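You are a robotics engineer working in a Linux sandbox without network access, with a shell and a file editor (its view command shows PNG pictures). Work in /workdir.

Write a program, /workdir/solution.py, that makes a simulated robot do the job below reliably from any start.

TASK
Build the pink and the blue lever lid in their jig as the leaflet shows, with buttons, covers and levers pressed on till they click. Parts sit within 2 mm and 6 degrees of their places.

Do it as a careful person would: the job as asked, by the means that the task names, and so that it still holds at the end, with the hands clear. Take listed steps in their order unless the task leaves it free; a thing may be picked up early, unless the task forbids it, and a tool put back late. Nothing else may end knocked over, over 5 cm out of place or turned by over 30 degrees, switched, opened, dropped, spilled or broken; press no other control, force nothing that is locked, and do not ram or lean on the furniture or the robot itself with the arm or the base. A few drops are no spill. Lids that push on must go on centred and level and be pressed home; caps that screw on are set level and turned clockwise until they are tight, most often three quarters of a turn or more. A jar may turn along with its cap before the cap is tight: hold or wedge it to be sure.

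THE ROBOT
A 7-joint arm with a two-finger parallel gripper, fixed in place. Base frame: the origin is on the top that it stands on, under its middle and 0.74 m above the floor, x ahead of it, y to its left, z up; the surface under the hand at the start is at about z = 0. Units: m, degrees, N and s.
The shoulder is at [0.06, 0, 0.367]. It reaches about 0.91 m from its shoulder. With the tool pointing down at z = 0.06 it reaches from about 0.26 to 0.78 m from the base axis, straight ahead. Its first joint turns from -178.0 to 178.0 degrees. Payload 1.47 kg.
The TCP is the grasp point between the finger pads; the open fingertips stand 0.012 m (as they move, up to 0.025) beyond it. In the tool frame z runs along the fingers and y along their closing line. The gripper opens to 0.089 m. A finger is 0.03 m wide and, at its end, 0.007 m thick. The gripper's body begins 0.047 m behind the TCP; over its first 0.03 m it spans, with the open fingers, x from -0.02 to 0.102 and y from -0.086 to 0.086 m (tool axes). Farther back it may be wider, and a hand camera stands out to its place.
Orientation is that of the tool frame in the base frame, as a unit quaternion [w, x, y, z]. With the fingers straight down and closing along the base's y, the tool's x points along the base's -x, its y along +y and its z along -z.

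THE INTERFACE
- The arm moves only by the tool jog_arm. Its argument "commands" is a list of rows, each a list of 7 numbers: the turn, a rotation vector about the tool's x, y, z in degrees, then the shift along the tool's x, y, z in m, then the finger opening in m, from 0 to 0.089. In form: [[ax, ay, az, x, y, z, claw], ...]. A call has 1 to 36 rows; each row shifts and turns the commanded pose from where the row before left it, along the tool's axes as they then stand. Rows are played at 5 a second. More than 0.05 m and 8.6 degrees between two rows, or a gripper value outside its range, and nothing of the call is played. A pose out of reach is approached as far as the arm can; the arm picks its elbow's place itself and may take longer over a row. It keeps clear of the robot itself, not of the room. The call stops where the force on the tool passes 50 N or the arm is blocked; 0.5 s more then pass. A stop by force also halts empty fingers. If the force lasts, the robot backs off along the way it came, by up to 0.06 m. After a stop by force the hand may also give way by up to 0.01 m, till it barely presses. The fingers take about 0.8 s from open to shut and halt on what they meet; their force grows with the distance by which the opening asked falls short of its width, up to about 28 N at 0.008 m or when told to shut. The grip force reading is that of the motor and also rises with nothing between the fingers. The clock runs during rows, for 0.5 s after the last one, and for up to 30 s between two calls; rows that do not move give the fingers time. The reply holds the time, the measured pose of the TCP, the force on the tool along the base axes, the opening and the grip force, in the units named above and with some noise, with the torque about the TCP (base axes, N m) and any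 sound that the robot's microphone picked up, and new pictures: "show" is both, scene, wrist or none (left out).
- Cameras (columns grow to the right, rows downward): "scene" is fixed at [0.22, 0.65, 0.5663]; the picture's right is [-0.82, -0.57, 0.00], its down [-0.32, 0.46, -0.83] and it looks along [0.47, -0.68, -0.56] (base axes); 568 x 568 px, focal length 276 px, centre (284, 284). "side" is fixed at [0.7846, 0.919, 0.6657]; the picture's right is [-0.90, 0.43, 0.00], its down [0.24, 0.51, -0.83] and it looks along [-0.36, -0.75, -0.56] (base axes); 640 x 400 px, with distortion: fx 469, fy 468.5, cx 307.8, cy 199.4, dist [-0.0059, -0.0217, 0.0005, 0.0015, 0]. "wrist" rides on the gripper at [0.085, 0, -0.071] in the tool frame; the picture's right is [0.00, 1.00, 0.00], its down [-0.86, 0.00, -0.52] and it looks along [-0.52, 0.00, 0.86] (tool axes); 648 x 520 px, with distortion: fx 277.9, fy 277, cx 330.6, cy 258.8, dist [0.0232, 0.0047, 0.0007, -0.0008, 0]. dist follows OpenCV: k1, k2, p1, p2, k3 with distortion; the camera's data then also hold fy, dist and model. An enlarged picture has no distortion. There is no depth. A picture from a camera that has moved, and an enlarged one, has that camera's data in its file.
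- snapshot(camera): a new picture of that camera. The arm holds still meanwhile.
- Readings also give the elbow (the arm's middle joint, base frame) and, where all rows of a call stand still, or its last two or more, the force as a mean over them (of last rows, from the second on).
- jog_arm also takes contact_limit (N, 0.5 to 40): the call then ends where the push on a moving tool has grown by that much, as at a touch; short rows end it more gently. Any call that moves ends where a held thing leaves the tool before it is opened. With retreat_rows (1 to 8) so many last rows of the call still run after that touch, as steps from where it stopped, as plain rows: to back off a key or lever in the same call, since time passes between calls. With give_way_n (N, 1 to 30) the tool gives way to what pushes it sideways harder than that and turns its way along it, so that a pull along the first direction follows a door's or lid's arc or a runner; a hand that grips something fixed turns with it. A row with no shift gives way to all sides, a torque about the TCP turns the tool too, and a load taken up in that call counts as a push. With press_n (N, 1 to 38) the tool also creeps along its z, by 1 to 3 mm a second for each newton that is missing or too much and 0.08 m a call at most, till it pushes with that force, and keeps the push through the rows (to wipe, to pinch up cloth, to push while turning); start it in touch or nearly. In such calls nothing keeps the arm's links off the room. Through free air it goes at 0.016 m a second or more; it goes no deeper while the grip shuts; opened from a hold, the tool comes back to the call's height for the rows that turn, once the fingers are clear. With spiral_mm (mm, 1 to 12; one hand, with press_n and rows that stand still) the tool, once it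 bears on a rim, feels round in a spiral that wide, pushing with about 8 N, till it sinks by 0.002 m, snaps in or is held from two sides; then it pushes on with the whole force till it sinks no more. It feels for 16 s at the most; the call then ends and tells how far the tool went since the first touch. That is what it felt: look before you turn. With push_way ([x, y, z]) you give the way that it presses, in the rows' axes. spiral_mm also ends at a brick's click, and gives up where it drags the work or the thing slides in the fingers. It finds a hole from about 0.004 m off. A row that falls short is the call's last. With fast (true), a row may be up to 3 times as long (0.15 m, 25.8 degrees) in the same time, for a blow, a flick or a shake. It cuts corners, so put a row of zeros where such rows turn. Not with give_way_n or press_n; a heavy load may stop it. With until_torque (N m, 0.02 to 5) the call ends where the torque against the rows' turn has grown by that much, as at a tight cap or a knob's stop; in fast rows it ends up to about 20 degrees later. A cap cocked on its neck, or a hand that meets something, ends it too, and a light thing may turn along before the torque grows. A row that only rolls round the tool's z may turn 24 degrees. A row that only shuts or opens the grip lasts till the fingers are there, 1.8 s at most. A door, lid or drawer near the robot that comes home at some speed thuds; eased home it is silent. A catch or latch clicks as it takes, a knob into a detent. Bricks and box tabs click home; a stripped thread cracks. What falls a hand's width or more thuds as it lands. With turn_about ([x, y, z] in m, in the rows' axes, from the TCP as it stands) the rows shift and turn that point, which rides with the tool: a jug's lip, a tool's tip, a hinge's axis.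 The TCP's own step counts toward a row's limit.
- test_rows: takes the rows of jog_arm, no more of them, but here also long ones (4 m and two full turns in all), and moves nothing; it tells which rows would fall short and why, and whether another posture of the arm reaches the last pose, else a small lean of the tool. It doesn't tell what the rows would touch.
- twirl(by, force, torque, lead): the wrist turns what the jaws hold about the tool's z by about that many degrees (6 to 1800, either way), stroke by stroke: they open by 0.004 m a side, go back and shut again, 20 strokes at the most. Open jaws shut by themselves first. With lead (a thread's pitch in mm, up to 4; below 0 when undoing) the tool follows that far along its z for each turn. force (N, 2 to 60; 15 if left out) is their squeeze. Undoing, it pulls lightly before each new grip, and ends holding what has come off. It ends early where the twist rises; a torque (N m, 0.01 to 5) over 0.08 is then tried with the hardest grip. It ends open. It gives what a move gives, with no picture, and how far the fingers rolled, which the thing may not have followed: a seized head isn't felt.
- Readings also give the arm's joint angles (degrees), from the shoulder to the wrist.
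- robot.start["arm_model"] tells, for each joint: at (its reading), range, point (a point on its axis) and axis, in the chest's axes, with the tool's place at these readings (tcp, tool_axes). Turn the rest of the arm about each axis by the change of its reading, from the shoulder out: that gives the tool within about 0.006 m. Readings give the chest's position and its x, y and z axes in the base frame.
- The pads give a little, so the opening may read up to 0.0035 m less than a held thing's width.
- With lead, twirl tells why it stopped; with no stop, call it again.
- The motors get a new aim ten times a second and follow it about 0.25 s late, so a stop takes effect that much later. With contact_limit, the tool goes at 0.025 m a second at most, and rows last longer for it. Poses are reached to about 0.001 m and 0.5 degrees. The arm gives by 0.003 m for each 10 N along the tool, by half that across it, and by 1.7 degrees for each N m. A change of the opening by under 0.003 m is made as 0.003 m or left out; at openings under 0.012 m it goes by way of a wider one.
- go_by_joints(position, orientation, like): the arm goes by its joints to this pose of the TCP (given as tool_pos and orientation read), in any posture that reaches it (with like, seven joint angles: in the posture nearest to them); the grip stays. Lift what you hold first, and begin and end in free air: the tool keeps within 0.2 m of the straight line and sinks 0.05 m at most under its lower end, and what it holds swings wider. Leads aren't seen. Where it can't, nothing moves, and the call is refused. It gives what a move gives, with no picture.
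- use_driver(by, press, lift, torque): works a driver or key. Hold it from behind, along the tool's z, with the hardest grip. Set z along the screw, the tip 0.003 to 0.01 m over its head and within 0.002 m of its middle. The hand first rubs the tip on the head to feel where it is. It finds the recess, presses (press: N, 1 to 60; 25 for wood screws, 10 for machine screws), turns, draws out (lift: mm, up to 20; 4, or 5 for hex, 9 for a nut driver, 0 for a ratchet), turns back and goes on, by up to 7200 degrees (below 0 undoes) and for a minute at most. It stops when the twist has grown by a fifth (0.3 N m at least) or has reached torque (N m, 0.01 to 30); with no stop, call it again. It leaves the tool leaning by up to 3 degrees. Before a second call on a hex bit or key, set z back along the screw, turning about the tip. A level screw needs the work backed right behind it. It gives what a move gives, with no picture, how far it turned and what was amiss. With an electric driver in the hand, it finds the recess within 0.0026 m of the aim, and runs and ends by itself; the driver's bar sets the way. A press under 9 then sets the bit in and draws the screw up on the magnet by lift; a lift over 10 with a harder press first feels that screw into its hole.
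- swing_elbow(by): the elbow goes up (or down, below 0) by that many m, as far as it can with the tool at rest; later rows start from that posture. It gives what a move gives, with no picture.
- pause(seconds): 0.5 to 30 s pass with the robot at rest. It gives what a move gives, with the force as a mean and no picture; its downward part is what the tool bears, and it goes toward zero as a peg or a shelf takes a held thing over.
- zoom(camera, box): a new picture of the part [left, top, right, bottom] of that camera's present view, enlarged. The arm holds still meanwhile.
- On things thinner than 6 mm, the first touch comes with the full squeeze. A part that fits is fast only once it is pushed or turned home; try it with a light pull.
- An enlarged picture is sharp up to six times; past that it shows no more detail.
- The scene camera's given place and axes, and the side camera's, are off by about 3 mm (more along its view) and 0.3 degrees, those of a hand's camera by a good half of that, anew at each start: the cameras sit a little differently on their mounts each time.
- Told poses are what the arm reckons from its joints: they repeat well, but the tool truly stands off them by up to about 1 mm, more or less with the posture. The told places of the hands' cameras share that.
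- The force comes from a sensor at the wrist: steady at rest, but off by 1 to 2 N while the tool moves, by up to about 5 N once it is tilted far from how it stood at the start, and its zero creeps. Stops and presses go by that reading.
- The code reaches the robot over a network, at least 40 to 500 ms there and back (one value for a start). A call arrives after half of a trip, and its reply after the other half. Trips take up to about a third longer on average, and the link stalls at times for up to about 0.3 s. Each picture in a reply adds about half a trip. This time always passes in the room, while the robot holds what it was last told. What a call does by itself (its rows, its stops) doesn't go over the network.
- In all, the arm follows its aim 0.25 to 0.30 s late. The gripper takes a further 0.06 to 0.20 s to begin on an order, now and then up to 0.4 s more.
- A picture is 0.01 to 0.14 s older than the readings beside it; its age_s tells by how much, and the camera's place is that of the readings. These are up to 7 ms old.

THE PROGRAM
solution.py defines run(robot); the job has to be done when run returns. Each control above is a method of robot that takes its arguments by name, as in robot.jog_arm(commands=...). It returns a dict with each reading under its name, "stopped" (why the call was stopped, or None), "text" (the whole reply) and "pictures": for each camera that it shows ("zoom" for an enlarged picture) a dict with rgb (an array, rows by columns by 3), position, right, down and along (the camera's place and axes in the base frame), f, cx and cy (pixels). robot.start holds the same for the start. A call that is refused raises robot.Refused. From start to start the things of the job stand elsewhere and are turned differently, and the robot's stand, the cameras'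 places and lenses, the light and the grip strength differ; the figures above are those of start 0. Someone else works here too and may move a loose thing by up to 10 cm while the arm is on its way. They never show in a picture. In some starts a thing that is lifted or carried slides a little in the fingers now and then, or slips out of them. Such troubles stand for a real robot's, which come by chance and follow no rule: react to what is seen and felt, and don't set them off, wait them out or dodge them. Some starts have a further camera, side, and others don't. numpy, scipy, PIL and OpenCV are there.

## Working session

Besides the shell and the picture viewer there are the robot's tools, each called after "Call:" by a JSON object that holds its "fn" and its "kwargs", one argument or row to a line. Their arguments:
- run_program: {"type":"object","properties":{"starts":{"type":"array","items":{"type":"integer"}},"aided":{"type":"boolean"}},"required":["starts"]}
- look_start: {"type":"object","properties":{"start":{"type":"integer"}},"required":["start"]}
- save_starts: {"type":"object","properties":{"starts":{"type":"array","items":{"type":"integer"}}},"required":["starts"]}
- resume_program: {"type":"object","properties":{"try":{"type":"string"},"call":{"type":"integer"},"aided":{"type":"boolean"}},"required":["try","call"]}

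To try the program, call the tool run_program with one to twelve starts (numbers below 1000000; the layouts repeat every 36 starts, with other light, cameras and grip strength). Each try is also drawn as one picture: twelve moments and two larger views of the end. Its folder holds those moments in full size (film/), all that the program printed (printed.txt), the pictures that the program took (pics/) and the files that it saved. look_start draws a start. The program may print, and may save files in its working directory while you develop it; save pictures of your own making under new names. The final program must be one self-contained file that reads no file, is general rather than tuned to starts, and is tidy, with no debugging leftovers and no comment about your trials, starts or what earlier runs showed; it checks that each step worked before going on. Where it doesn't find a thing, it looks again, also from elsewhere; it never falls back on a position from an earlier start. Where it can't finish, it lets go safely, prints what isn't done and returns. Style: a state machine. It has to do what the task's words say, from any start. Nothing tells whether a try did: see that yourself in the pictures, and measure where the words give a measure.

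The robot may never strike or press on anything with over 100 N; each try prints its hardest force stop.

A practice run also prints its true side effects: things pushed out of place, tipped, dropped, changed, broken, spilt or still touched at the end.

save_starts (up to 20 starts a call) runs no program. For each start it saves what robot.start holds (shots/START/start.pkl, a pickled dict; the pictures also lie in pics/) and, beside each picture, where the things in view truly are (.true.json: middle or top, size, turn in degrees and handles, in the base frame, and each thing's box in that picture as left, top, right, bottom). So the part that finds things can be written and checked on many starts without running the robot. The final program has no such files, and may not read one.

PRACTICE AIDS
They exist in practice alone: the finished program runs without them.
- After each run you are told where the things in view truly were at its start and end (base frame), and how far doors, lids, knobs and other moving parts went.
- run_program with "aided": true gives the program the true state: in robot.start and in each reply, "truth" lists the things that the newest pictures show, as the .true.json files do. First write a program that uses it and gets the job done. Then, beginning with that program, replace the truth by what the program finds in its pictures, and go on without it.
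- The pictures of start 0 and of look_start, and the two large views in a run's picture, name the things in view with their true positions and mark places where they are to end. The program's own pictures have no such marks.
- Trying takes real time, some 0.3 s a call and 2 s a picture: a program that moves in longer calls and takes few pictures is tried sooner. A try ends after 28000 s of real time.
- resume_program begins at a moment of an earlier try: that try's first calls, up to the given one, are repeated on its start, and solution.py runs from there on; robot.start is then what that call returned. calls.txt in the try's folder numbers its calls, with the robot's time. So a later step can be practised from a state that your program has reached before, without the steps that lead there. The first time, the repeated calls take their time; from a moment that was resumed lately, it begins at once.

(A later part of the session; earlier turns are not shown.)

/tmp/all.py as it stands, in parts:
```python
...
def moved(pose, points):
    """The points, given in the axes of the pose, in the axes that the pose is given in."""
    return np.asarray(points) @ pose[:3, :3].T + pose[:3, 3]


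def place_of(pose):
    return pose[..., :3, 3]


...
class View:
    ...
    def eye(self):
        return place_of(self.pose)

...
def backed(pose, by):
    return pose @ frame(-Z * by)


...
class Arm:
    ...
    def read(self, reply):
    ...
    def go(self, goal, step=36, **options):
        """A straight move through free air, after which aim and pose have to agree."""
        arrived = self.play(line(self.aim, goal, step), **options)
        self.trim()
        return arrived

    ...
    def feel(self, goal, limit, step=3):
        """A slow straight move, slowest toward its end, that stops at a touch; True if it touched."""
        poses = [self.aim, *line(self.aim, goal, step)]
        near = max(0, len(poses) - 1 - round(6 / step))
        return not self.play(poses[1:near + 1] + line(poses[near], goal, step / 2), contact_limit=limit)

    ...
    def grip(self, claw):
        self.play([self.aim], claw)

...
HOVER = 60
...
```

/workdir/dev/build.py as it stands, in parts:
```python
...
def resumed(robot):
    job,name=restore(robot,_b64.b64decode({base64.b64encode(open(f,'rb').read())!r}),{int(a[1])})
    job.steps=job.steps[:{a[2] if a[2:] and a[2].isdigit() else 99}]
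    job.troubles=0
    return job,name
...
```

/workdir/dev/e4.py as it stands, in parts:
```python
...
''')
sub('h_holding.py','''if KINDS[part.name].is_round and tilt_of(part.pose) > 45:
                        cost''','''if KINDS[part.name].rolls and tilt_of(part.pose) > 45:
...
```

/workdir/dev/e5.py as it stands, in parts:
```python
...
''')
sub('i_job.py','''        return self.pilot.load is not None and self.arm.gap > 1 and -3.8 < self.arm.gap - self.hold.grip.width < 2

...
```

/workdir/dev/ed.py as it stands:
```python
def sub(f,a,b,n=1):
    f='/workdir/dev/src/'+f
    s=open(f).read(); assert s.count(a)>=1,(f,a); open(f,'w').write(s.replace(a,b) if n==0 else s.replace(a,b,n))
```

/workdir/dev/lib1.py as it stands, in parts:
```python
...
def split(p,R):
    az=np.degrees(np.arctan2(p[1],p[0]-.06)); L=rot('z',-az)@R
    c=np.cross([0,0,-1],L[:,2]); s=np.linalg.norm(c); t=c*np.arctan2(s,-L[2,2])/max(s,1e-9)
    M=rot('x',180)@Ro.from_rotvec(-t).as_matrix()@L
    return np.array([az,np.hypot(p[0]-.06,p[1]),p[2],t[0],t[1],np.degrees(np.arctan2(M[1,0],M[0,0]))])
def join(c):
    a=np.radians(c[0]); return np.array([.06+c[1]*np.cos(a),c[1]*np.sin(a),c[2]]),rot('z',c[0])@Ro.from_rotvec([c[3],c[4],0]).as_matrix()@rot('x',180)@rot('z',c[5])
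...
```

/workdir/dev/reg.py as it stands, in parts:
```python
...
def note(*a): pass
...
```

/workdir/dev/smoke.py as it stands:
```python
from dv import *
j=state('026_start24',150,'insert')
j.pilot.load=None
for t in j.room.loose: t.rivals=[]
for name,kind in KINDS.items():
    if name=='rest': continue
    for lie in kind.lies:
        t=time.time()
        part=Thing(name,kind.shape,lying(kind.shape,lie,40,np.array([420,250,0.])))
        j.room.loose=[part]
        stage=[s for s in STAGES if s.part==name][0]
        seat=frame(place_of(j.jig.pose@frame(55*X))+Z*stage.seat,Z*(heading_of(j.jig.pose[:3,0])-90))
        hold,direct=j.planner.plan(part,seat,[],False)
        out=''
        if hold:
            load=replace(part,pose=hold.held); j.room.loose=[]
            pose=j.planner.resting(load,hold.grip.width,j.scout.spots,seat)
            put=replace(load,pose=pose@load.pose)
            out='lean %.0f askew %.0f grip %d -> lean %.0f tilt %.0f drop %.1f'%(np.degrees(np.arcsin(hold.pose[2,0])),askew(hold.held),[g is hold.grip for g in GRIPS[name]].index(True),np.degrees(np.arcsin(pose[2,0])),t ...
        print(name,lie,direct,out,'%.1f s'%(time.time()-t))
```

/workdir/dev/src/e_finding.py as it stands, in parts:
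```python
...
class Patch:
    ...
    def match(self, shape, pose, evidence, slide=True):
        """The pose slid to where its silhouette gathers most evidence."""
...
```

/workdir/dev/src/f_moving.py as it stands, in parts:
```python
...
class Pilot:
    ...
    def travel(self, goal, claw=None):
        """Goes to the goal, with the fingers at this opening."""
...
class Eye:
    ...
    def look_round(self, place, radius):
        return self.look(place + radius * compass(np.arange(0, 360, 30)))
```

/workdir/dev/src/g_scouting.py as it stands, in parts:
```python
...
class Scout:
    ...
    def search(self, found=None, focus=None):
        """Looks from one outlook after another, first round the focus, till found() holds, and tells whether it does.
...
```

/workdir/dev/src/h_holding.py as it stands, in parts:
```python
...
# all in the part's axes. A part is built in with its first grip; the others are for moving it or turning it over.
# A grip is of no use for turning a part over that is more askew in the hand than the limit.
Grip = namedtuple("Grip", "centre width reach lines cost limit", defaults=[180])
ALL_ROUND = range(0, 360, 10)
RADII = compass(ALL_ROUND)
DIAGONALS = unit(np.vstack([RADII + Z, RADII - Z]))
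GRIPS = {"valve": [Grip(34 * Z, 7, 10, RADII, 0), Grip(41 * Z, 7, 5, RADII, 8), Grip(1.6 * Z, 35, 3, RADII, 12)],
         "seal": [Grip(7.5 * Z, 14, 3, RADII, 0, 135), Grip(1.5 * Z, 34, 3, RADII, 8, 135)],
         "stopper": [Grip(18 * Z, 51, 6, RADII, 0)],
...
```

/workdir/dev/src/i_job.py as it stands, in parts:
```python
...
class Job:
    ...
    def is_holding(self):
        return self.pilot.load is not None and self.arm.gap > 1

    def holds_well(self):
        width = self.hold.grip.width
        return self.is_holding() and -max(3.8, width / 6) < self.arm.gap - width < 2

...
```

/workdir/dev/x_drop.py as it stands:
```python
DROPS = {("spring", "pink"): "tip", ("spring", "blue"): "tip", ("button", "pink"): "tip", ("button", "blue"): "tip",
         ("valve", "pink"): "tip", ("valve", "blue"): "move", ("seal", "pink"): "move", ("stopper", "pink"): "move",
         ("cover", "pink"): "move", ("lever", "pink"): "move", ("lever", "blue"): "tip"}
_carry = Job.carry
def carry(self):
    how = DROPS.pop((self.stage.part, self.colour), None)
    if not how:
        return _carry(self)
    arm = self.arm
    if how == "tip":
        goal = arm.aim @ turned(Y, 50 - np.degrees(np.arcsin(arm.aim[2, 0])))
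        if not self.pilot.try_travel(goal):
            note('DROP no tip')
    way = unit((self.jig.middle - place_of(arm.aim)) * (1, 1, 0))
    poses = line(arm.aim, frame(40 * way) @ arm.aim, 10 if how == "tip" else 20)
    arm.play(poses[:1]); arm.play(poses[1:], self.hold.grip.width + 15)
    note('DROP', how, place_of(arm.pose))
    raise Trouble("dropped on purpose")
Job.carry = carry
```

```bash
cd /workdir/runs/032_start28; sed -n 374,394p log.txt | cut -c1-200; sed -n 250,263p calls.txt | cut -c1-160; ls v*.png | tail -9; ls film; cd /workdir/dev; python3 -c "
import cv2,glob,numpy as np
fs=sorted(glob.glob('/workdir/runs/032_start28/v*.png'))[-9:]
ims=[cv2.resize(cv2.imread(f),(400,320)) for f in fs]
cv2.imwrite('/tmp/a.png',np.vstack([np.hstack(ims[i:i+3]) for i in (0,3,6)]))"
```

```text
STATE choose seal pink 288 s call 252
plan seal [542.3 107.7  11.    0.  180.    0. ] [ 13.7 489.4  32.6 -50.2 -24.8 -63.7] open 48 cost 39.5 False
STATE approach seal pink 290 s call 252
   t360.1 [ 10.3 537.7  87.   -0.1   0.1 -90. ] J [ 12.  35.  -2. 112.   2.  33.  89.] F [ 0.3 -0.3  0.2] g48.4   
   t362.3 [ 19.2 469.8  86.5 -52.3 -19.9 -69. ] J [ 47.  36.  -8. 124. -74.  55. 154.] F [ 0.2 -0.2  0.1] g48.4   
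   t363.1 [ 19.2 470.   66.1 -52.4 -19.8 -69.2] J [ 47.  39.  -8. 122. -74.  54. 156.] F [ 0.3 -0.4  0.1] g48.4   
   t364.2 [ 19.2 469.6  66.3 -52.4 -19.8 -69.2] J [ 47.  39.  -8. 122. -74.  54. 156.] F [ 0.2 -0.3  0.1] g48.4   
   view 38
  seen seal orange [541.  108.7  11.    0.  180.    0. ] (877, 0.94, 1.0, 0.71) w4.0; doubts [498. 112.]
plan seal [541.  108.7  11.    0.  180.    0. ] [ 13.8 488.3  32.6 -50.3 -24.7 -63.8] open 48 cost 38.5 False
STATE grasp seal pink 295 s call 257
   t366.8 [ 19.3 468.8  66.3 -52.4 -19.8 -69.2] J [ 47.  39.  -8. 122. -74.  54. 156.] F [ 0.1 -0.2  0.2] g48.4   
   t370.0 [ 13.8 488.7  32.4 -50.2 -24.7 -63.6] J [ 43.  46. -11. 119. -81.  49. 159.] F [ 0.4 -0.1  0.4] g48.4   
   t371.1 [ 13.8 488.8  32.6 -50.3 -24.7 -63.7] J [ 43.  46. -11. 119. -81.  49. 159.] F [ 0.3 -0.2  0.6] g16.8   
grasped 16.8 [ 0.5 -0.1  0.7 -0.1 -0.  -0. ]
   t372.5 [ 13.8 488.8  32.5 -50.3 -24.7 -63.7] J [ 43.  46. -11. 119. -81.  49. 159.] F [ 0.2 -0.2  0.4] g47.6   
   t373.5 [ 19.3 467.5  65.4 -52.3 -19.9 -69.1] J [ 47.  39.  -8. 122. -74.  54. 157.] F [ 0.1 -0.1 -0.1] g47.6   
TROUBLE the fingers did not close on it
STATE recover seal pink 299 s call 262
   t374.6 [ 19.3 468.2  65.2 -52.4 -19.8 -69.2] J [ 47.  39.  -8. 122. -74.  54. 157.] F [ 0.4 -0.1  0. ] g47.6   
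STATE choose seal pink 300 s call 263
250 355.9 s jog_arm
251 357.0 s pause
252 357.1 s zoom
253 360.1 s jog_arm
254 362.3 s go_by_joints
255 363.1 s jog_arm
256 364.2 s pause
257 364.3 s zoom
258 366.8 s jog_arm
259 370.0 s jog_arm
260 371.1 s jog_arm
261 372.5 s jog_arm
262 373.5 s jog_arm
263 374.6 s pause
v035.png
v036.png
v037.png
v038.png
v039.png
v040.png
v041.png
v042.png
v043.png
00_0s.png
01_25s.png
02_51s.png
03_71s.png
04_100s.png
05_130s.png
06_163s.png
07_205s.png
08_260s.png
09_304s.png
10_380s.png
11_471s.png
```

View /tmp/a.png

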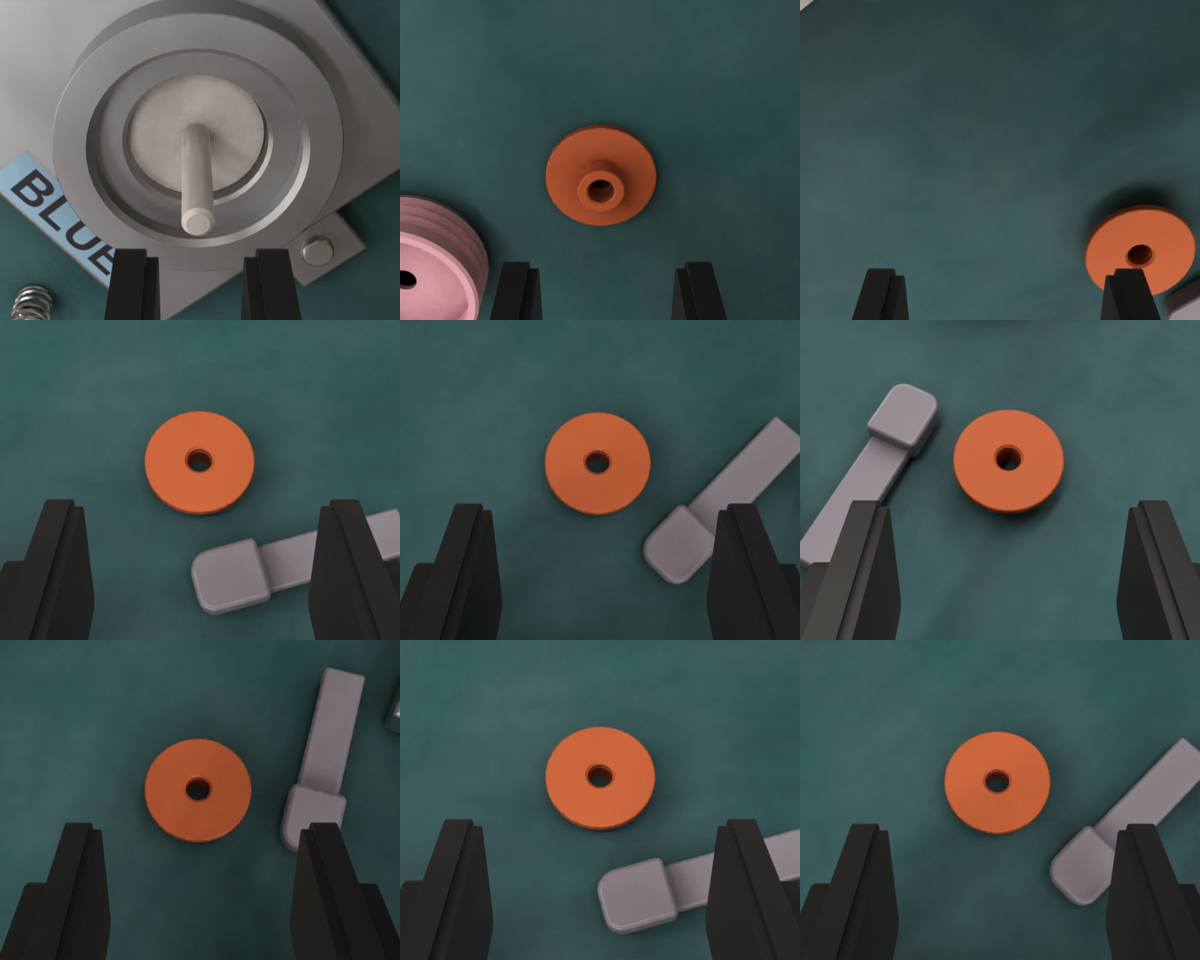

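```bash
cd /workdir/dev; cat build.py; ls /workdir/runs/032_start28/st | sed -n 40,70p
```

```text
import sys,glob,base64
# build.py [final | extra.py ... | run call [steps] [extra.py]]
parts=[open(f).read() for f in sorted(glob.glob('/workdir/dev/src/*.py'))]
src='\n\n'.join(p.rstrip('\n')+'\n' for p in parts)
a=sys.argv[1:]
if a==['final']:
    src=''.join(l for l in src.splitlines(True) if not l.rstrip().endswith('#dbg'))
else:
    src+='\n'+open('/workdir/dev/dbg.py').read()
    if a and not a[0].endswith('.py'):
        f=sorted(glob.glob(f'/workdir/runs/{a[0]}/st/{int(a[1]):03d}_*.pkl'),key=__import__('os').path.getmtime)[0]; print(f)
        src+=f'''
def resumed(robot):
    job,name=restore(robot,_b64.b64decode({base64.b64encode(open(f,'rb').read())!r}),{int(a[1])})
    job.steps=job.steps[:{a[2] if a[2:] and a[2].isdigit() else 99}]
    job.troubles=0
    return job,name
def run(robot):
    job,name=resumed(robot); job.run(getattr(job,name))
'''
    src+=''.join('\n'+open(f).read() for f in a if f.endswith('.py'))
compile(src,'solution.py','exec'); open('/workdir/solution.py','w').write(src)
230_choose.pkl
230_next_step.pkl
235_grasp.pkl
239_carry.pkl
241_recover.pkl
242_set_down.pkl
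252_approach.pkl
252_choose.pkl
257_grasp.pkl
262_recover.pkl
263_approach.pkl
263_choose.pkl
268_grasp.pkl
273_recover.pkl
274_approach.pkl
274_choose.pkl
282_grasp.pkl
287_recover.pkl
288_approach.pkl
288_choose.pkl
295_grasp.pkl
300_recover.pkl
301_approach.pkl
301_choose.pkl
306_grasp.pkl
310_recover.pkl
311_approach.pkl
311_choose.pkl
316_grasp.pkl
320_give_up.pkl
```

```bash
cd /workdir/dev; cat > x_seal.py <<'E'
def run(robot):
    job,name=resumed(robot)
    arm,hold,part=job.arm,job.hold,job.part
    job.pilot.travel(backed(hold.pose, HOVER), hold.opening)
    arm.feel(hold.pose,5,6)
    for claw in (36,32,29,26,22,0):
        arm.grip(claw); arm.grip(claw); note('claw',claw,arm.gap)
        job.eye.look_round(part.middle,45)
    arm.go(backed(hold.pose, HOVER))
    job.eye.look_round(moved(arm.pose,0*X),45)
    note('lifted',arm.gap)
    job.robot.snapshot(camera='scene')
E
python3 build.py 032_start28 257 x_seal.py
```

```text
/workdir/runs/032_start28/st/257_grasp.pkl
```

Call:
{"fn": "resume_program", "kwargs": {
  "try": "032_start28",
  "call": 257
}}

```text
start 28: the program ran to its end; ended at 391 s after 30 calls; force stops 0; side effects: lev seal pink is still touched; picture: runs/033_start28/film.png
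truly, at the start (base frame, m): lid valve middle [0.602, 0.258, 0.023], turned 46.0 degrees; valve seal middle [0.598, 0.144, 0.006], turned 113.0 degrees; lid stopper middle [0.556, 0.201, 0.012], turned -138.0 degrees; valve spring middle [0.674, 0.337, 0.008], turned -130.0 degrees; lid valve middle [0.269, -0.058, 0.023], turned -47.0 degrees; valve seal middle [0.158, -0.06, 0.006], turned -134.0 degrees; lid stopper middle [0.373, -0.098, 0.012], turned -105.0 degrees; valve spring middle [0.262, 0.074, 0.008], turned -44.0 degrees; valve button middle [0.595, 0.419, 0.006], turned 11.0 degrees; lid cover middle [0.441, 0.293, 0.014], turned -171.0 degrees; lid lever middle [0.5, 0.111, 0.005], turned -126.0 degrees; valve button middle [0.227, -0.32, 0.006], turned 153.0 degrees; lid cover middle [0.452, -0.02, 0.014], turned 108.0 degrees; lid lever middle [0.3, -0.191, 0.005], turned 98.0 degrees; leaflet middle [0.603, -0.13, 0.133], turned -135.0 degrees
truly, at the end (base frame, m): lid valve middle [0.411, 0.107, 0.035], turned 40.0 degrees; valve seal middle [0.511, 0.145, 0.039], turned 63.0 degrees; lid stopper middle [0.556, 0.201, 0.012], turned -138.0 degrees; valve spring middle [0.674, 0.337, 0.008], turned -130.0 degrees; lid valve middle [0.333, 0.029, 0.035], turned 16.0 degrees; valve seal middle [0.158, -0.06, 0.006], turned -134.0 degrees; lid stopper middle [0.373, -0.098, 0.012], turned -105.0 degrees; valve spring middle [0.262, 0.074, 0.008], turned -44.0 degrees; valve button middle [0.595, 0.419, 0.006], turned 11.0 degrees; lid cover middle [0.441, 0.293, 0.014], turned -171.0 degrees; lid lever middle [0.5, 0.111, 0.005], turned -126.0 degrees; valve button middle [0.227, -0.32, 0.006], turned 153.0 degrees; lid cover middle [0.452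, -0.02, 0.014], turned 108.0 degrees; lid lever middle [0.3, -0.191, 0.005], turned 98.0 degrees; leaflet middle [0.603, -0.13, 0.133], turned -135.0 degrees
```

```bash
cd /workdir/runs/033_start28; cut -c1-170 log.txt | grep -E "claw|lifted"; cd /workdir/dev; python3 -c "
import cv2,glob,numpy as np
fs=sorted(glob.glob('/workdir/runs/033_start28/v*.png'))[-7:]
ims=[cv2.resize(cv2.imread(f),(400,320)) for f in fs]; ims.append(ims[0]*0)
cv2.imwrite('/tmp/a.png',np.vstack([np.hstack(ims[i:i+4]) for i in (0,4)]))"
```

```text
claw 36 36.4
claw 32 32.800000000000004
claw 29 28.8
claw 26 26.5
claw 22 22.8
claw 0 16.8
lifted 16.8
```

View /tmp/a.png

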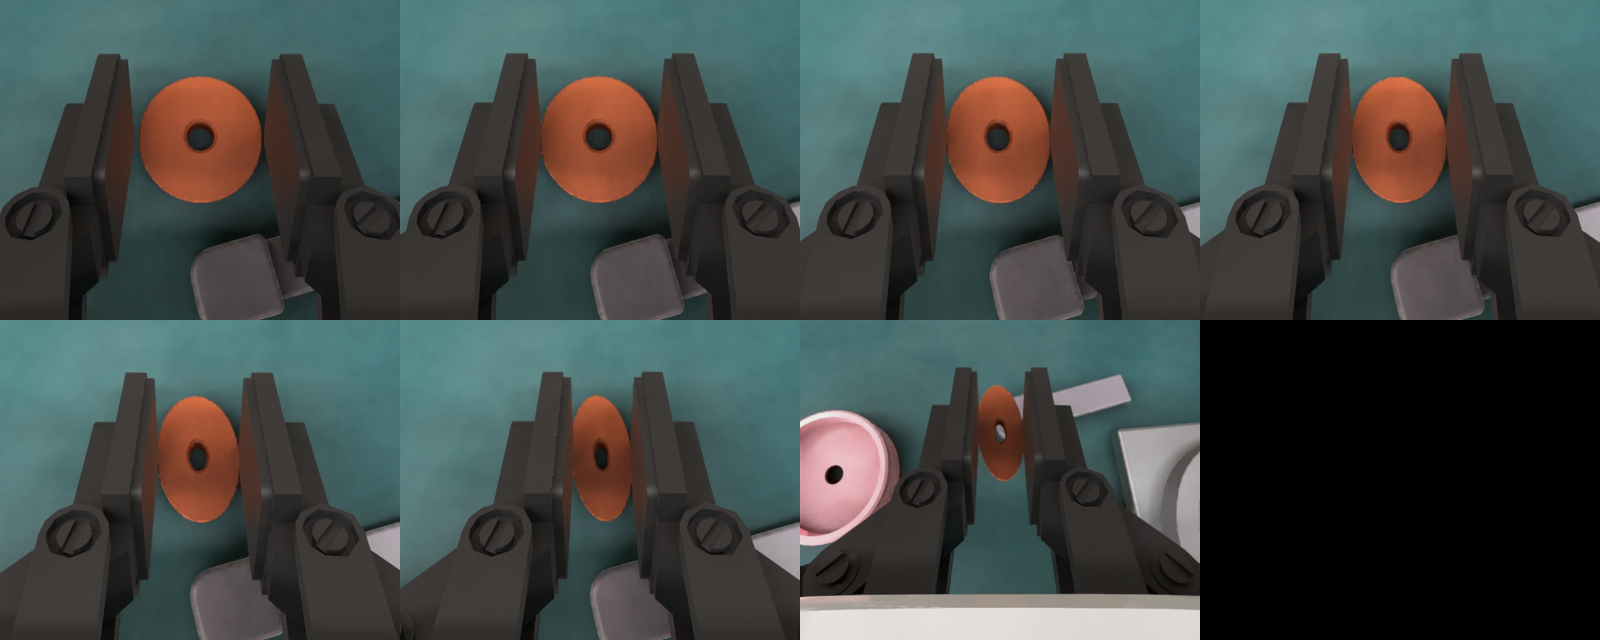

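```bash
cd /workdir/runs; python3 - <<'E'
import glob,re,collections
d=collections.defaultdict(list)
for f in sorted(glob.glob('0[23]*/log.txt')):
    op=None
    for l in open(f):
        if l.startswith('plan '):
            m=re.search(r'open ([\d.]+)',l); op=(l.split()[1],float(m.group(1))) if m else None
        if l.startswith('grasped') and op: d[op].append(round(float(l.split()[1]),1))
for k in sorted(d): print(k,len(d[k]),min(d[k]),sorted(d[k])[len(d[k])//2],max(d[k]))
E
grep -n -E "STATE (set_down|recover|give)|TROUBLE|plan |DROP|way" 032_start3/log.txt | cut -c1-150 | sed -e 's/  */ /g' -e 's/np.[a-z0-9]*//g' | awk '{k=$1 $2; sub(/^[0-9]+:/,"",k); if(k==p && $1~/plan/){l=$0} else {if(l)print l; l=$0}; p=k} END{print l}' | sed -n 30,140p
```

```text
('button', 21.0) 3 13.0 13.6 14.1
('button', 28.0) 77 0.0 14.0 14.1
('cover', 74.0) 76 59.5 59.7 60.1
('lever', 17.2) 3 3.9 3.9 4.0
('lever', 24.8) 3 18.0 18.0 18.0
('lever', 28.0) 1 14.0 14.0 14.0
('lever', 31.8) 70 17.8 18.0 18.1
('lever', 79.8) 3 65.5 66.4 66.5
('seal', 28.0) 94 0.0 13.5 14.1
('seal', 41.0) 1 16.4 16.4 16.4
('seal', 48.0) 5 16.0 16.4 16.8
('spring', 19.5) 1 12.9 12.9 12.9
('spring', 26.5) 90 0.0 12.7 13.0
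('stopper', 65.0) 84 0.0 50.7 50.8
('valve', 14.0) 1 6.8 6.8 6.8
('valve', 21.0) 102 0.0 6.8 6.9
('valve', 49.0) 1 31.3 31.3 31.3
482:DROP tip [317.8 40.6 90.6]
483:TROUBLE dropped on purpose
484:STATE recover spring pink 332 s call 297
486:STATE set_down spring pink 333 s call 298
487: way Turnover(lean=(0), roll=0, tilt=(0), cost=(0.0002051842881957235))
555:plan spring [253.2 -40.2 5.8 -16.7 94.8 61.9] [ -9. 202.8 31. -24. 14.4 59. ] open 26.5 cost 28.8 False
562:STATE set_down spring blue 380 s call 345
563: way Turnover(lean=(51), roll=0, tilt=(0), cost=(12.699778397888862))
587:plan spring [407.4 225.8 5.8 -67.2 -61.6 -27.4] [ 35.8 417.7 28.4 -55. 10.5 -100.8] open 26.5 cost 18.1 False
593:STATE set_down spring blue 405 s call 366
594: way Turnover(lean=(-18), roll=0, tilt=(0), cost=(6.250036316701391))
622:plan spring [ 374.7 301.3 -0. -0. -0. -150. ] [ 43.8 435.7 30.9 0. 0. -123.8] open 26.5 cost 0.1 True
636:DROP tip [378.6 260.7 90.7]
637:TROUBLE dropped on purpose
638:STATE recover spring blue 439 s call 398
640:STATE set_down spring blue 440 s call 399
641: way Turnover(lean=(0), roll=0, tilt=(0), cost=(0.0004102661421770658))
675:plan spring [371.8 336. 5.8 -29.6 110.4 110.4] [ 48.7 472.3 29.5 -33. 37.6 -138.7] open 26.5 cost 21.2 False
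681:STATE set_down spring blue 466 s call 426
682: way Turnover(lean=(-25), roll=0, tilt=(0), cost=(7.559442298133229))
707:plan spring [373.8 386.4 -0. 0. 0. 0. ] [ 50.9 497.7 30.9 -0. 0. -0.9] open 26.5 cost 0.0 True
753:plan button [844.9 63.4 0. 0. 0. 0. ] [ 5.2 781.5 29.6 -41.8 -31.8 -52.7] open 28 cost 21.6 False
760:STATE set_down button pink 527 s call 479
761: way Turnover(lean=(52), roll=0, tilt=(0), cost=(0.05357677684946454))
781:plan button [644.5 106.9 -0. 0. 0. 0. ] [ 10.4 594.2 27.4 0. 0. -90.4] open 28 cost 0.0 True
795:DROP tip [606.3 95.1 86.7]
796:TROUBLE dropped on purpose
797:STATE recover button pink 555 s call 503
799:STATE set_down button pink 555 s call 504
800: way Turnover(lean=(0), roll=0, tilt=(0), cost=(0.0))
907:plan button [651.6 157.2 0. 0. 0. 0. ] [ 14.9 612.2 27.4 -0. 0. -4.9] open 28 cost 0.0 True
925:DROP tip [615.9 139.3 88.2]
926:TROUBLE dropped on purpose
927:STATE recover button blue 661 s call 594
929:STATE set_down button blue 662 s call 595
930: way Turnover(lean=(0), roll=0, tilt=(0), cost=(0.0))
961:plan button [701.6 177. 7. 62.1 73.6 -62.1] [ 14.5 664.6 34.7 39.9 -3.3 85.2] open 21 cost 38.2 False
968:TROUBLE the arm stopped in row 2: the held thing left the tool; the commanded pose is now the measured one
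969:STATE recover button blue 688 s call 622
990:plan button [666.7 186.6 7. -53.3 78.1 53.3] [ 17.3 636.4 31.8 -10.9 8.7 51.4] open 28 cost 36.9 False
997:STATE set_down button blue 708 s call 640
998: way Turnover(lean=(-14), roll=0, tilt=(90), cost=(20.264214714272317))
1034:plan button [623.1 176.2 7. 57.3 76.1 -57.3] [ 16. 589.9 31.5 50. 0.1 90.1] open 28 cost 24.4 False
1040:STATE set_down button blue 737 s call 669
1041: way Turnover(lean=(-23), roll=0, tilt=(0), cost=(10.880037481323841))
1069:plan button [641.6 107.1 0. 0. 0. 0. ] [ 10.4 591.4 27.4 0. -0. 119.6] open 28 cost 0.0 True
1122:plan cover [557.9 309.7 0. 0. 0. -75.8] [ 31.9 586.3 30.8 0. -0. 102.3] open 74 cost 0.0 True
1131:DROP move [538.1 274.1 90.1]
1132:TROUBLE dropped on purpose
1133:STATE recover cover pink 802 s call 731
1135:STATE set_down cover pink 803 s call 732
1136: way Turnover(lean=(0.044595684965236214), roll=0, tilt=0, cost=0)
1205:plan cover [ 382.3 -251.7 0. -0. -0. -109.5] [-38. 408.9 30.8 -0. -0. 68.5] open 74 cost 0.0 True
1264:plan lever [734.4 211.2 1.8 -0.5 -5.1 -2.6] [ 18.2 681.1 27. -0. 0. -20.8] open 31.8 cost 1.0 True
1273:DROP move [672.3 191.9 86.7]
1274:TROUBLE dropped on purpose
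1275:STATE recover lever pink 919 s call 822
1277:STATE set_down lever pink 920 s call 823
1278: way Turnover(lean=(-5.06528667014097), roll=0, tilt=0, cost=0)
1391:plan lever [ 342.5 -346.9 2.5 6.4 -1.8 150.2] [-49.6 473. 27.5 -0. -0. 20. ] open 31.8 cost 1.0 True
1399:DROP no tip
1402:DROP tip [ 370.1 -321.1 87.2]
1403:TROUBLE dropped on purpose
1404:STATE recover lever blue 1008 s call 906
1406:STATE set_down lever blue 1008 s call 907
1407: way Turnover(lean=(4.781041096769204), roll=0, tilt=0, cost=0)
1438:plan lever [ 331.1 -337.2 2.4 6.3 -2.2 144.2] [-50.3 459. 27.4 -0. -0. 14.6] open 31.8 cost 1.0 True
```

```bash
cd /workdir/dev; cat slips.py; python3 slips.py 2>&1 | cut -c1-200 | tail -60; cat stat.py
```

```text
import glob,re,sys,numpy as np
n=0
for d in sorted(glob.glob('/workdir/runs/0*')):
    try: L=open(d+'/log.txt').read().split('\n')
    except: continue
    jig=None; st=''; hold=None; prev=None; grasps=0; ev=[]
    for l in L:
        if l.startswith('jig'): jig=np.array(re.findall(r'-?\d+\.?\d*',l)[:2],float)
        if l.startswith('STATE'):
            st=' '.join(l.split()[1:4])
            if l.split()[1] in('release','choose'): hold=None
        if l.startswith('grasped'): hold=float(l.split()[1]); grasps+=1; hold=hold if hold>2 else None
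        m=re.match(r'   t([\d.]+) \[([^]]*)\].* g([\d.]+)',l)
        if m:
            p=np.array(m.group(2).split(),float); g=float(m.group(3))
            xy=np.array([60+p[1]*np.cos(np.radians(p[0])),p[1]*np.sin(np.radians(p[0]))])
            if hold and jig is not None and (g<hold-3.5 or 'left the tool' in l or 'held thing' in l):
                ev.append('%s: g%.0f->%.0f z%.0f jigdist %.0f->%.0f'%(st,hold,g,p[2],np.linalg.norm(prev-jig),np.linalg.norm(xy-jig))); hold=None
            prev=xy
    if grasps: print(d[-11:],grasps,' | '.join(ev))
/017_start0 7 
/017_start2 15 carry seal pink: g14->0 z101 jigdist 137->137
/018_start0 19 grasp valve blue: g7->0 z109 jigdist 326->326
/018_start1 16 set_down seal pink: g12->0 z38 jigdist 137->144 | carry cover blue: g60->30 z132 jigdist 266->65
/018_start2 15 
/018_start3 10 
/018_start4 15 
/022_start5 19 
/022_start7 2 
/023_start1 16 set_down lever blue: g66->49 z36 jigdist 428->444 | insert lever blue: g18->0 z110 jigdist 50->70
/023_start3 15 
/023_start6 15 
/023_start7 17 
/024_start1 17 
024_start10 17 
024_start11 15 
024_start12 15 
/024_start8 15 
/024_start9 14 
025_start13 18 set_down seal blue: g12->0 z81 jigdist 404->383 | grasp stopper blue: g51->34 z94 jigdist 173->173
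025_start14 15 
025_start15 14 
025_start16 17 
025_start17 14 
026_start18 14 
026_start19 15 
026_start20 13 carry spring pink: g13->0 z104 jigdist 165->41 | grasp spring blue: g11->0 z91 jigdist 173->160 | set_down spring blue: g12->0 z38 jigdist 103->107
026_start21 15 
026_start23 27 
026_start24 17 
026_start25 10 
026_start26 14 
027_start20 6 
027_start22 1 
027_start23 9 
027_start25 6 
028_start22 16 
028_start23 23 
029_start20 18 carry lever pink: g18->0 z125 jigdist 404->90
029_start23 22 
029_start25 15 
030_start27 10 carry button blue: g14->0 z100 jigdist 234->54
030_start28 15 
030_start29 16 carry stopper pink: g51->5 z107 jigdist 190->94
030_start30 8 carry spring blue: g12->0 z107 jigdist 267->16
030_start31 15 
031_start28 4 grasp valve blue: g7->0 z109 jigdist 180->167
/031_start3 6 carry valve blue: g7->0 z91 jigdist 61->56
032_start28 13 
/032_start3 32 grasp button blue: g13->0 z81 jigdist 326->318
import sys,re,glob,collections
for d in sorted(sum((glob.glob(f'/workdir/runs/{a}*') for a in sys.argv[1:]),[])):
    out=collections.OrderedDict(); cur=None
    for l in open(d+'/log.txt'):
        w=l.split()
        if l.startswith('STATE') and len(w)>4:
            cur=out.setdefault(w[2]+' '+w[3][0],[])
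            if w[1] in('set_down','inspect'): cur.append(w[1].upper())
        elif l.startswith('grasped'): cur.append('g%.1f'%float(w[1]))
        elif l.startswith('insert'): cur.append(w[3])
        elif l.startswith('seated'): cur.append('s'+w[-2])
        elif l.startswith('pressed'): cur.append('p%s/%s'%(w[1],w[3]))
        elif l.startswith('TROUBLE'): cur.append('!'+' '.join(w[1:])[:28]+'!')
    print(d.split('/')[-1],' | '.join(k+': '+' '.join(v) for k,v in out.items() if v))
```

```bash
cd /workdir/runs; for r in 031_start3 031_start28 030_start27 030_start29 030_start30 029_start20 026_start20 023_start1 018_start1 017_start2 025_start13 032_start3; do echo "== $r"; python3 - $r <<'E'
import sys,re
L=open(sys.argv[1]+'/log.txt').read().split('\n')
hold=None;buf=[]
for l in L:
    if l.startswith('STATE') and l.split()[1] in('release','choose'): hold=None
    if l.startswith('DROP'): hold=None
    if l.startswith('grasped'): hold=float(l.split()[1]); hold=hold if hold>2 else None; t0=last; buf=[]
    m=re.match(r'   t([\d.]+) \[([^]]*)\].* g([\d.]+)(.*)',l)
    if m:
        last=float(m.group(1)); g=float(m.group(3)); p=m.group(2).split()
        if hold:
            buf.append('%.1f:(%s %s %s)g%.0f'%(last-t0,p[0],p[1],p[2],g))
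            if (g<hold-3.5 or 'held thing' in l) and ('held thing' in l or g<2): print(' '.join(buf[-5:]), m.group(4)[:90]); hold=None
E
done
```

```text
== 031_start3
8.8:(-18. 394.5 109.1)g7 10.0:(-12.5 393.3 108.9)g7 11.0:(-7. 391.7 108.6)g7 12.1:(-1.7 390.2 109.5)g7 13.4:(-1.6 308.2 90.9)g0   stopped in row 3: the held thing left the tool; the commanded pose is now the measured o
== 031_start28
1.2:(-16.1 209.8 109.4)g0   stopped in row 2: the held thing left the tool; the commanded pose is now the measured o
== 030_start27
1.3:(-7.8 340.3 87.2)g14 2.4:(-7.9 340.2 100.)g14 4.6:(-54.8 360.1 100.1)g0  thud the held thing left the tool; the commanded pose is now the measured one 
== 030_start29
1.7:(16.8 506.3 94.7)g51 3.1:(16.8 505.8 106.4)g51 4.9:(16.8 407.3 106.9)g5   the held thing left the tool; the commanded pose is now the measured one 
== 030_start30
1.1:(35.3 527.5 90.7)g12 2.1:(35.3 528.6 102.6)g12 3.9:(12. 334.6 106.8)g0   the held thing left the tool; the commanded pose is now the measured one 
== 029_start20
1.2:(12.1 653.2 87.8)g18 2.4:(12.2 653.3 110.4)g18 5.2:(24.5 328.3 125.)g0   the held thing left the tool; the commanded pose is now the measured one 
== 026_start20
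1.5:(-25. 217.7 90.1)g13 2.5:(-25. 217.7 102.3)g13 4.0:(14.3 290.9 103.8)g0   the held thing left the tool; the commanded pose is now the measured one 
1.0:(-17.6 293. 91.4)g0    
20.0:(7.5 202.5 106.6)g12 21.2:(7.5 202.7 106.5)g12 22.6:(-0.8 315.6 106.4)g12 23.5:(-0.7 315.6 74.3)g12 26.2:(-2. 315. 37.7)g0   stopped in row 8: the force on the tool changed by as much as was asked; the commanded p
== 023_start1
2.8:(4.7 359.1 90.)g66 5.5:(-1.6 416.4 90.)g66 7.6:(-1.6 416.7 49.8)g66 9.5:(-4.5 414.6 36.1)g49 10.6:(-4.4 414.4 36.)g0    
4.2:(26.9 395.2 111.3)g18 6.3:(66. 390.1 111.)g18 7.1:(65.9 383.5 111.3)g18 8.2:(66. 383.7 111.2)g18 9.5:(62.4 345.7 110.5)g0   stopped in row 2: the held thing left the tool; the commanded pose is now the measured o
== 018_start1
45.7:(64. 463.1 103.4)g12 47.1:(64. 463.4 133.4)g12 48.5:(78.7 436.9 134.1)g12 49.6:(78.6 437.3 79.5)g12 52.0:(79.5 437.3 38.5)g0   stopped in row 7: the held thing left the tool; the commanded pose is now the measured o
1.0:(-15.6 301.4 91.2)g60 3.3:(-15.7 300.9 132.6)g60 5.2:(20.6 335.1 133.7)g60 7.1:(53.9 366.4 132.4)g30   the held thing left the tool; the commanded pose is now the measured one 
== 017_start2
1.0:(-4.7 446. 88.9)g14 2.1:(-4.7 446.3 101.4)g0   stopped in row 1: the held thing left the tool; the commanded pose is now the measured o
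== 025_start13
1.1:(41.5 772.4 86.3)g12 2.5:(42.7 751.3 81.2)g0   the held thing left the tool; the commanded pose is now the measured one 
1.1:(14.2 288.5 94.)g34   stopped in row 2: the held thing left the tool; the commanded pose is now the measured o
== 032_start3
1.1:(11.2 662.7 81.)g0   stopped in row 2: the held thing left the tool; the commanded pose is now the measured o
```

```bash
cd /workdir/runs/031_start3; grep -v '^   t' log.txt | sed -e 's/  */ /g' -e 's/\[ /[/g' | cut -c1-190 | awk '/held thing left/{f=1} f' | head -50; grep '^jig' log.txt; cat printed.txt | tail
```

```text
TROUBLE the arm stopped in row 3: the held thing left the tool; the commanded pose is now the measured one
STATE recover valve blue 235 s call 194
STATE choose valve blue 236 s call 195
 view 33
 seen stopper blue [374.5 -122.5 0. 0. 0. 0. ] (2514, 0.97, 1.0, 0.53) w1.8 (old); seal orange [438.6 -168. 0. 0. 0. 0. ] (1123, 0.97, 1.0, 0.67) w1.9; valve pale [480.4 -77.9 17.7 121.7 44.
plan valve [480.4 -77.9 17.7 121.7 44.3 -88.4] [-14.2 406.7 30.8 22.7 -16.4 -125.7] open 21 cost 30.7 False
STATE approach valve blue 242 s call 199
 view 34
 seen lever pale [481.6 -82.4 9.6 -86.5 -32.5 30.6] (230, 0.55, 1.0, 0.22) w4.0; doubts [393. -110.] [437. -169.] [494. -56.] [490. -84.]
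TROUBLE it is no longer where it was
STATE recover valve blue 249 s call 204
STATE choose valve blue 250 s call 205
 view 35
 seen stopper blue [374.8 -122.7 0. 0. 0. 0. ] (1944, 0.73, 1.0, 0.51) w1.7 (old); stopper pink [564.4 40.4 0. 0. 0. 0. ] (2345, 0.94, 1.0, 0.62) w1.4 (old); seal orange [438.9 -167.9 0. 0. 
 view 36
 seen cover blue [382.2 -251. -0. -0. -0. -109.3] (2770, 0.78, 1.0, 0.63) w1.5; rest black [295.9 -280.8 0. 0. 0. 134.6] (1616, 0.91, 1.0, 0.45) w1.8; lever pale [343.3 -346.3 1.7 0.8 0.4 15
 view 37
 seen cover pink [558.3 309.5 -0. 0. 0. -76. ] (3273, 0.91, 1.0, 0.62) w1.4; seal orange [522.7 195.3 0. 0. 0. 0. ] (923, 0.98, 1.0, 0.71) w1.6; spring wire [623. 140.8 0. 0. 0. 90. ] (148, 
 view 38
 seen cover pink [558.1 309.5 -0. 0. 0. -76.3] (3471, 0.95, 1.0, 0.71) w1.3; rest black [719.4 144.4 0. 0. 0. 134.8] (1455, 0.85, 1.0, 0.4) w1.6; lever pale [734.1 211.2 1.2 -2.6 -5.2 -2.6] 
 view 39
 seen doubts [522. 195.] [557. 311.]
 view 40
 seen rest black [294.8 -281. 0. 0. 0. 134.9] (1046, 0.75, 1.0, 0.59) w1.3; lever pale [344.7 -346. 1.4 5.7 -2.2 150.4] (917, 0.89, 1.0, 0.59) w1.2 (old); button red [342.2 -414.1 0. 0. 0. 0
REFUSED [-83.9 -42. 0. 172.5 0.1 49.5 -0.1]
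 view 41
 seen doubts [274. -272.]
 view 42
 seen cover pink [558.2 309.2 -0. 0. 0. -76.4] (3396, 0.92, 1.0, 0.65) w1.7; doubts [523. 195.]
 view 43
 seen spring wire [277.8 43.3 0. 0. 0. -60. ] (125, 0.65, 1.0, 0.46) w1.4; doubts
 view 44
 seen stopper pink [563.9 39.8 0. 0. 0. 0. ] (2601, 0.99, 1.0, 0.6) w1.4 (old); rest black [719.2 144.1 0. 0. 0. -45.3] (1685, 0.94, 1.0, 0.43) w1.8; valve pale [479.8 -78.4 17.7 121.6 44.5 
 view 45
 seen cover blue [382.4 -251. -0. -0. -0. -109.7] (2742, 0.79, 1.0, 0.62) w1.4; lever pale [342.9 -346.3 1.9 7. 1.5 150.4] (1089, 0.99, 1.0, 0.73) w1.5; rest black [296.4 -280.6 -0. 0. 0. 13
 view 46
 seen cover pink [558.3 309.6 -0. 0. 0. -76.3] (4002, 0.92, 1.0, 0.61) w1.9; lever pale [735.1 210.8 0.5 -2. -5.6 -2.4] (1047, 0.97, 1.0, 0.63) w1.4; seal orange [522.8 195.2 0. 0. 0. 0. ] (
 view 47
 seen doubts [542. 327.]
 view 48
 seen cover blue [382. -251.7 -0. -0. -0. -108.7] (2359, 0.58, 1.0, 0.52) w1.8; rest black [295.6 -281.2 0. 0. 0. 135. ] (1487, 0.86, 1.0, 0.42) w1.6; lever pale [343.1 -347.1 4.3 5.1 1.4 15
 view 49
 seen cover blue [381.7 -250.7 -0. -0. -0. -109.2] (3486, 0.88, 0.99, 0.71) w1.8; stopper blue [374.2 -122.9 0. 0. 0. 0. ] (1663, 0.57, 1.0, 0.45) w1.9 (old); seal orange [438.5 -168.2 0. 0.
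 view 50
 seen doubts [381. -252.] [343. -347.]
 view 51
 seen rest black [719.4 143.6 0. 0. 0. 135. ] (1792, 0.93, 1.0, 0.39) w1.9; cover pink [558.2 309.4 -0. 0. 0. -76. ] (3083, 0.89, 1.0, 0.66) w1.2 (old); lever pale [734.6 212.4 -0.9 0.4 -7.7
 view 52
 seen doubts [829. 549.]
 view 53
jig [406.7  31.6   0.    0.    0.   45. ] 0.5095131431741144 0.47413507 [ 0.1  2.3 -0.6 -0.1 -0.1 -0. ]
valve of the pink lid: dropped on purpose
valve of the blue lid: dropped on purpose
valve of the blue lid: it slipped out of the fingers
valve of the blue lid: the arm stopped in row 3: the held thing left the tool; the commanded pose is now the measured one
valve of the blue lid: it is no longer where it was
valve of the blue lid: it is nowhere to be seen
valve of the blue lid: it is nowhere to be seen
Not done: valve of the blue lid, seal of the pink lid, seal of the blue lid, stopper of the pink lid, stopper of the blue lid, spring of the pink lid, spring of the blue lid, button of the pink lid, button of the blue lid, cover of the pink lid, cover of the blue lid, lever of the pink lid, lever of the blue lid
```

```bash
cd /workdir/dev; python3 - <<'E'
from ed import sub
sub('h_holding.py','''# A grip is of no use for turning a part over that is more askew in the hand than the limit.
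Grip = namedtuple("Grip", "centre width reach lines cost limit", defaults=[180])''','''# A grip is of no use for turning a part over that is more askew in the hand than the limit. Pads and part give by
# so much at most.
Grip = namedtuple("Grip", "centre width reach lines cost limit give", defaults=[180, 3.8])''')
sub('h_holding.py','Grip(1.6 * Z, 35, 3, RADII, 12)]','Grip(1.6 * Z, 35, 3, RADII, 12, give=7)]')
sub('h_holding.py','Grip(1.5 * Z, 34, 3, RADII, 8, 135)]','Grip(1.5 * Z, 34, 3, RADII, 8, 135, 22)]')
sub('i_job.py','''        width = self.hold.grip.width
        return self.is_holding() and -max(3.8, width / 6) < self.arm.gap - width < 2''','''        return self.is_holding() and -2 < self.hold.grip.width - self.arm.gap < self.hold.grip.give''')
E
python3 - <<'E'
s=open('/workdir/dev/x_drop.py').read()
s=s.replace("    note('DROP', how, place_of(arm.pose))","    note('DROP', how, place_of(arm.pose)); arm.grip(0)")
open('/workdir/dev/x_drop.py','w').write(s)
E
python3 smoke.py | wc -l; python3 build.py 032_start28 257 2
```

```text
38
/workdir/runs/032_start28/st/257_grasp.pkl
```

Call:
{"fn": "resume_program", "kwargs": {
  "try": "032_start28",
  "call": 257
}}

```text
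start 28: the program ran to its end; ended at 617 s after 181 calls; force stops 0; side effects: none; picture: runs/034_start28/film.png
truly, at the start (base frame, m): lid valve middle [0.602, 0.258, 0.023], turned 46.0 degrees; valve seal middle [0.598, 0.144, 0.006], turned 113.0 degrees; lid stopper middle [0.556, 0.201, 0.012], turned -138.0 degrees; valve spring middle [0.674, 0.337, 0.008], turned -130.0 degrees; lid valve middle [0.269, -0.058, 0.023], turned -47.0 degrees; valve seal middle [0.158, -0.06, 0.006], turned -134.0 degrees; lid stopper middle [0.373, -0.098, 0.012], turned -105.0 degrees; valve spring middle [0.262, 0.074, 0.008], turned -44.0 degrees; valve button middle [0.595, 0.419, 0.006], turned 11.0 degrees; lid cover middle [0.441, 0.293, 0.014], turned -171.0 degrees; lid lever middle [0.5, 0.111, 0.005], turned -126.0 degrees; valve button middle [0.227, -0.32, 0.006], turned 153.0 degrees; lid cover middle [0.452, -0.02, 0.014], turned 108.0 degrees; lid lever middle [0.3, -0.191, 0.005], turned 98.0 degrees; leaflet middle [0.603, -0.13, 0.133], turned -135.0 degrees
truly, at the end (base frame, m): lid valve middle [0.41, 0.105, 0.035], turned 40.0 degrees; valve seal middle [0.41, 0.105, 0.022], turned -175.0 degrees; lid stopper middle [0.555, 0.2, 0.012], turned -138.0 degrees; valve spring middle [0.674, 0.337, 0.008], turned -130.0 degrees; lid valve middle [0.333, 0.028, 0.035], turned 16.0 degrees; valve seal middle [0.333, 0.028, 0.022], turned 152.0 degrees; lid stopper middle [0.373, -0.098, 0.012], turned -105.0 degrees; valve spring middle [0.262, 0.074, 0.008], turned -44.0 degrees; valve button middle [0.595, 0.419, 0.006], turned 11.0 degrees; lid cover middle [0.441, 0.293, 0.014], turned -171.0 degrees; lid lever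 middle [0.5, 0.111, 0.005], turned -126.0 degrees; valve button middle [0.227, -0.32, 0.006], turned 153.0 degrees; lid cover middle [0.452, -0.02, 0.014], turned 108.0 degrees; lid lever middle [0.3, -0.191, 0.005], turned 98.0 degrees; leaflet middle [0.603, -0.13, 0.133], turned -135.0 degrees
seal of the pink lid: the arm the held thing left the tool; the commanded pose is now the measured one
seal of the blue lid: the arm the held thing left the tool; the commanded pose is now the measured one
Both lids are built.
```

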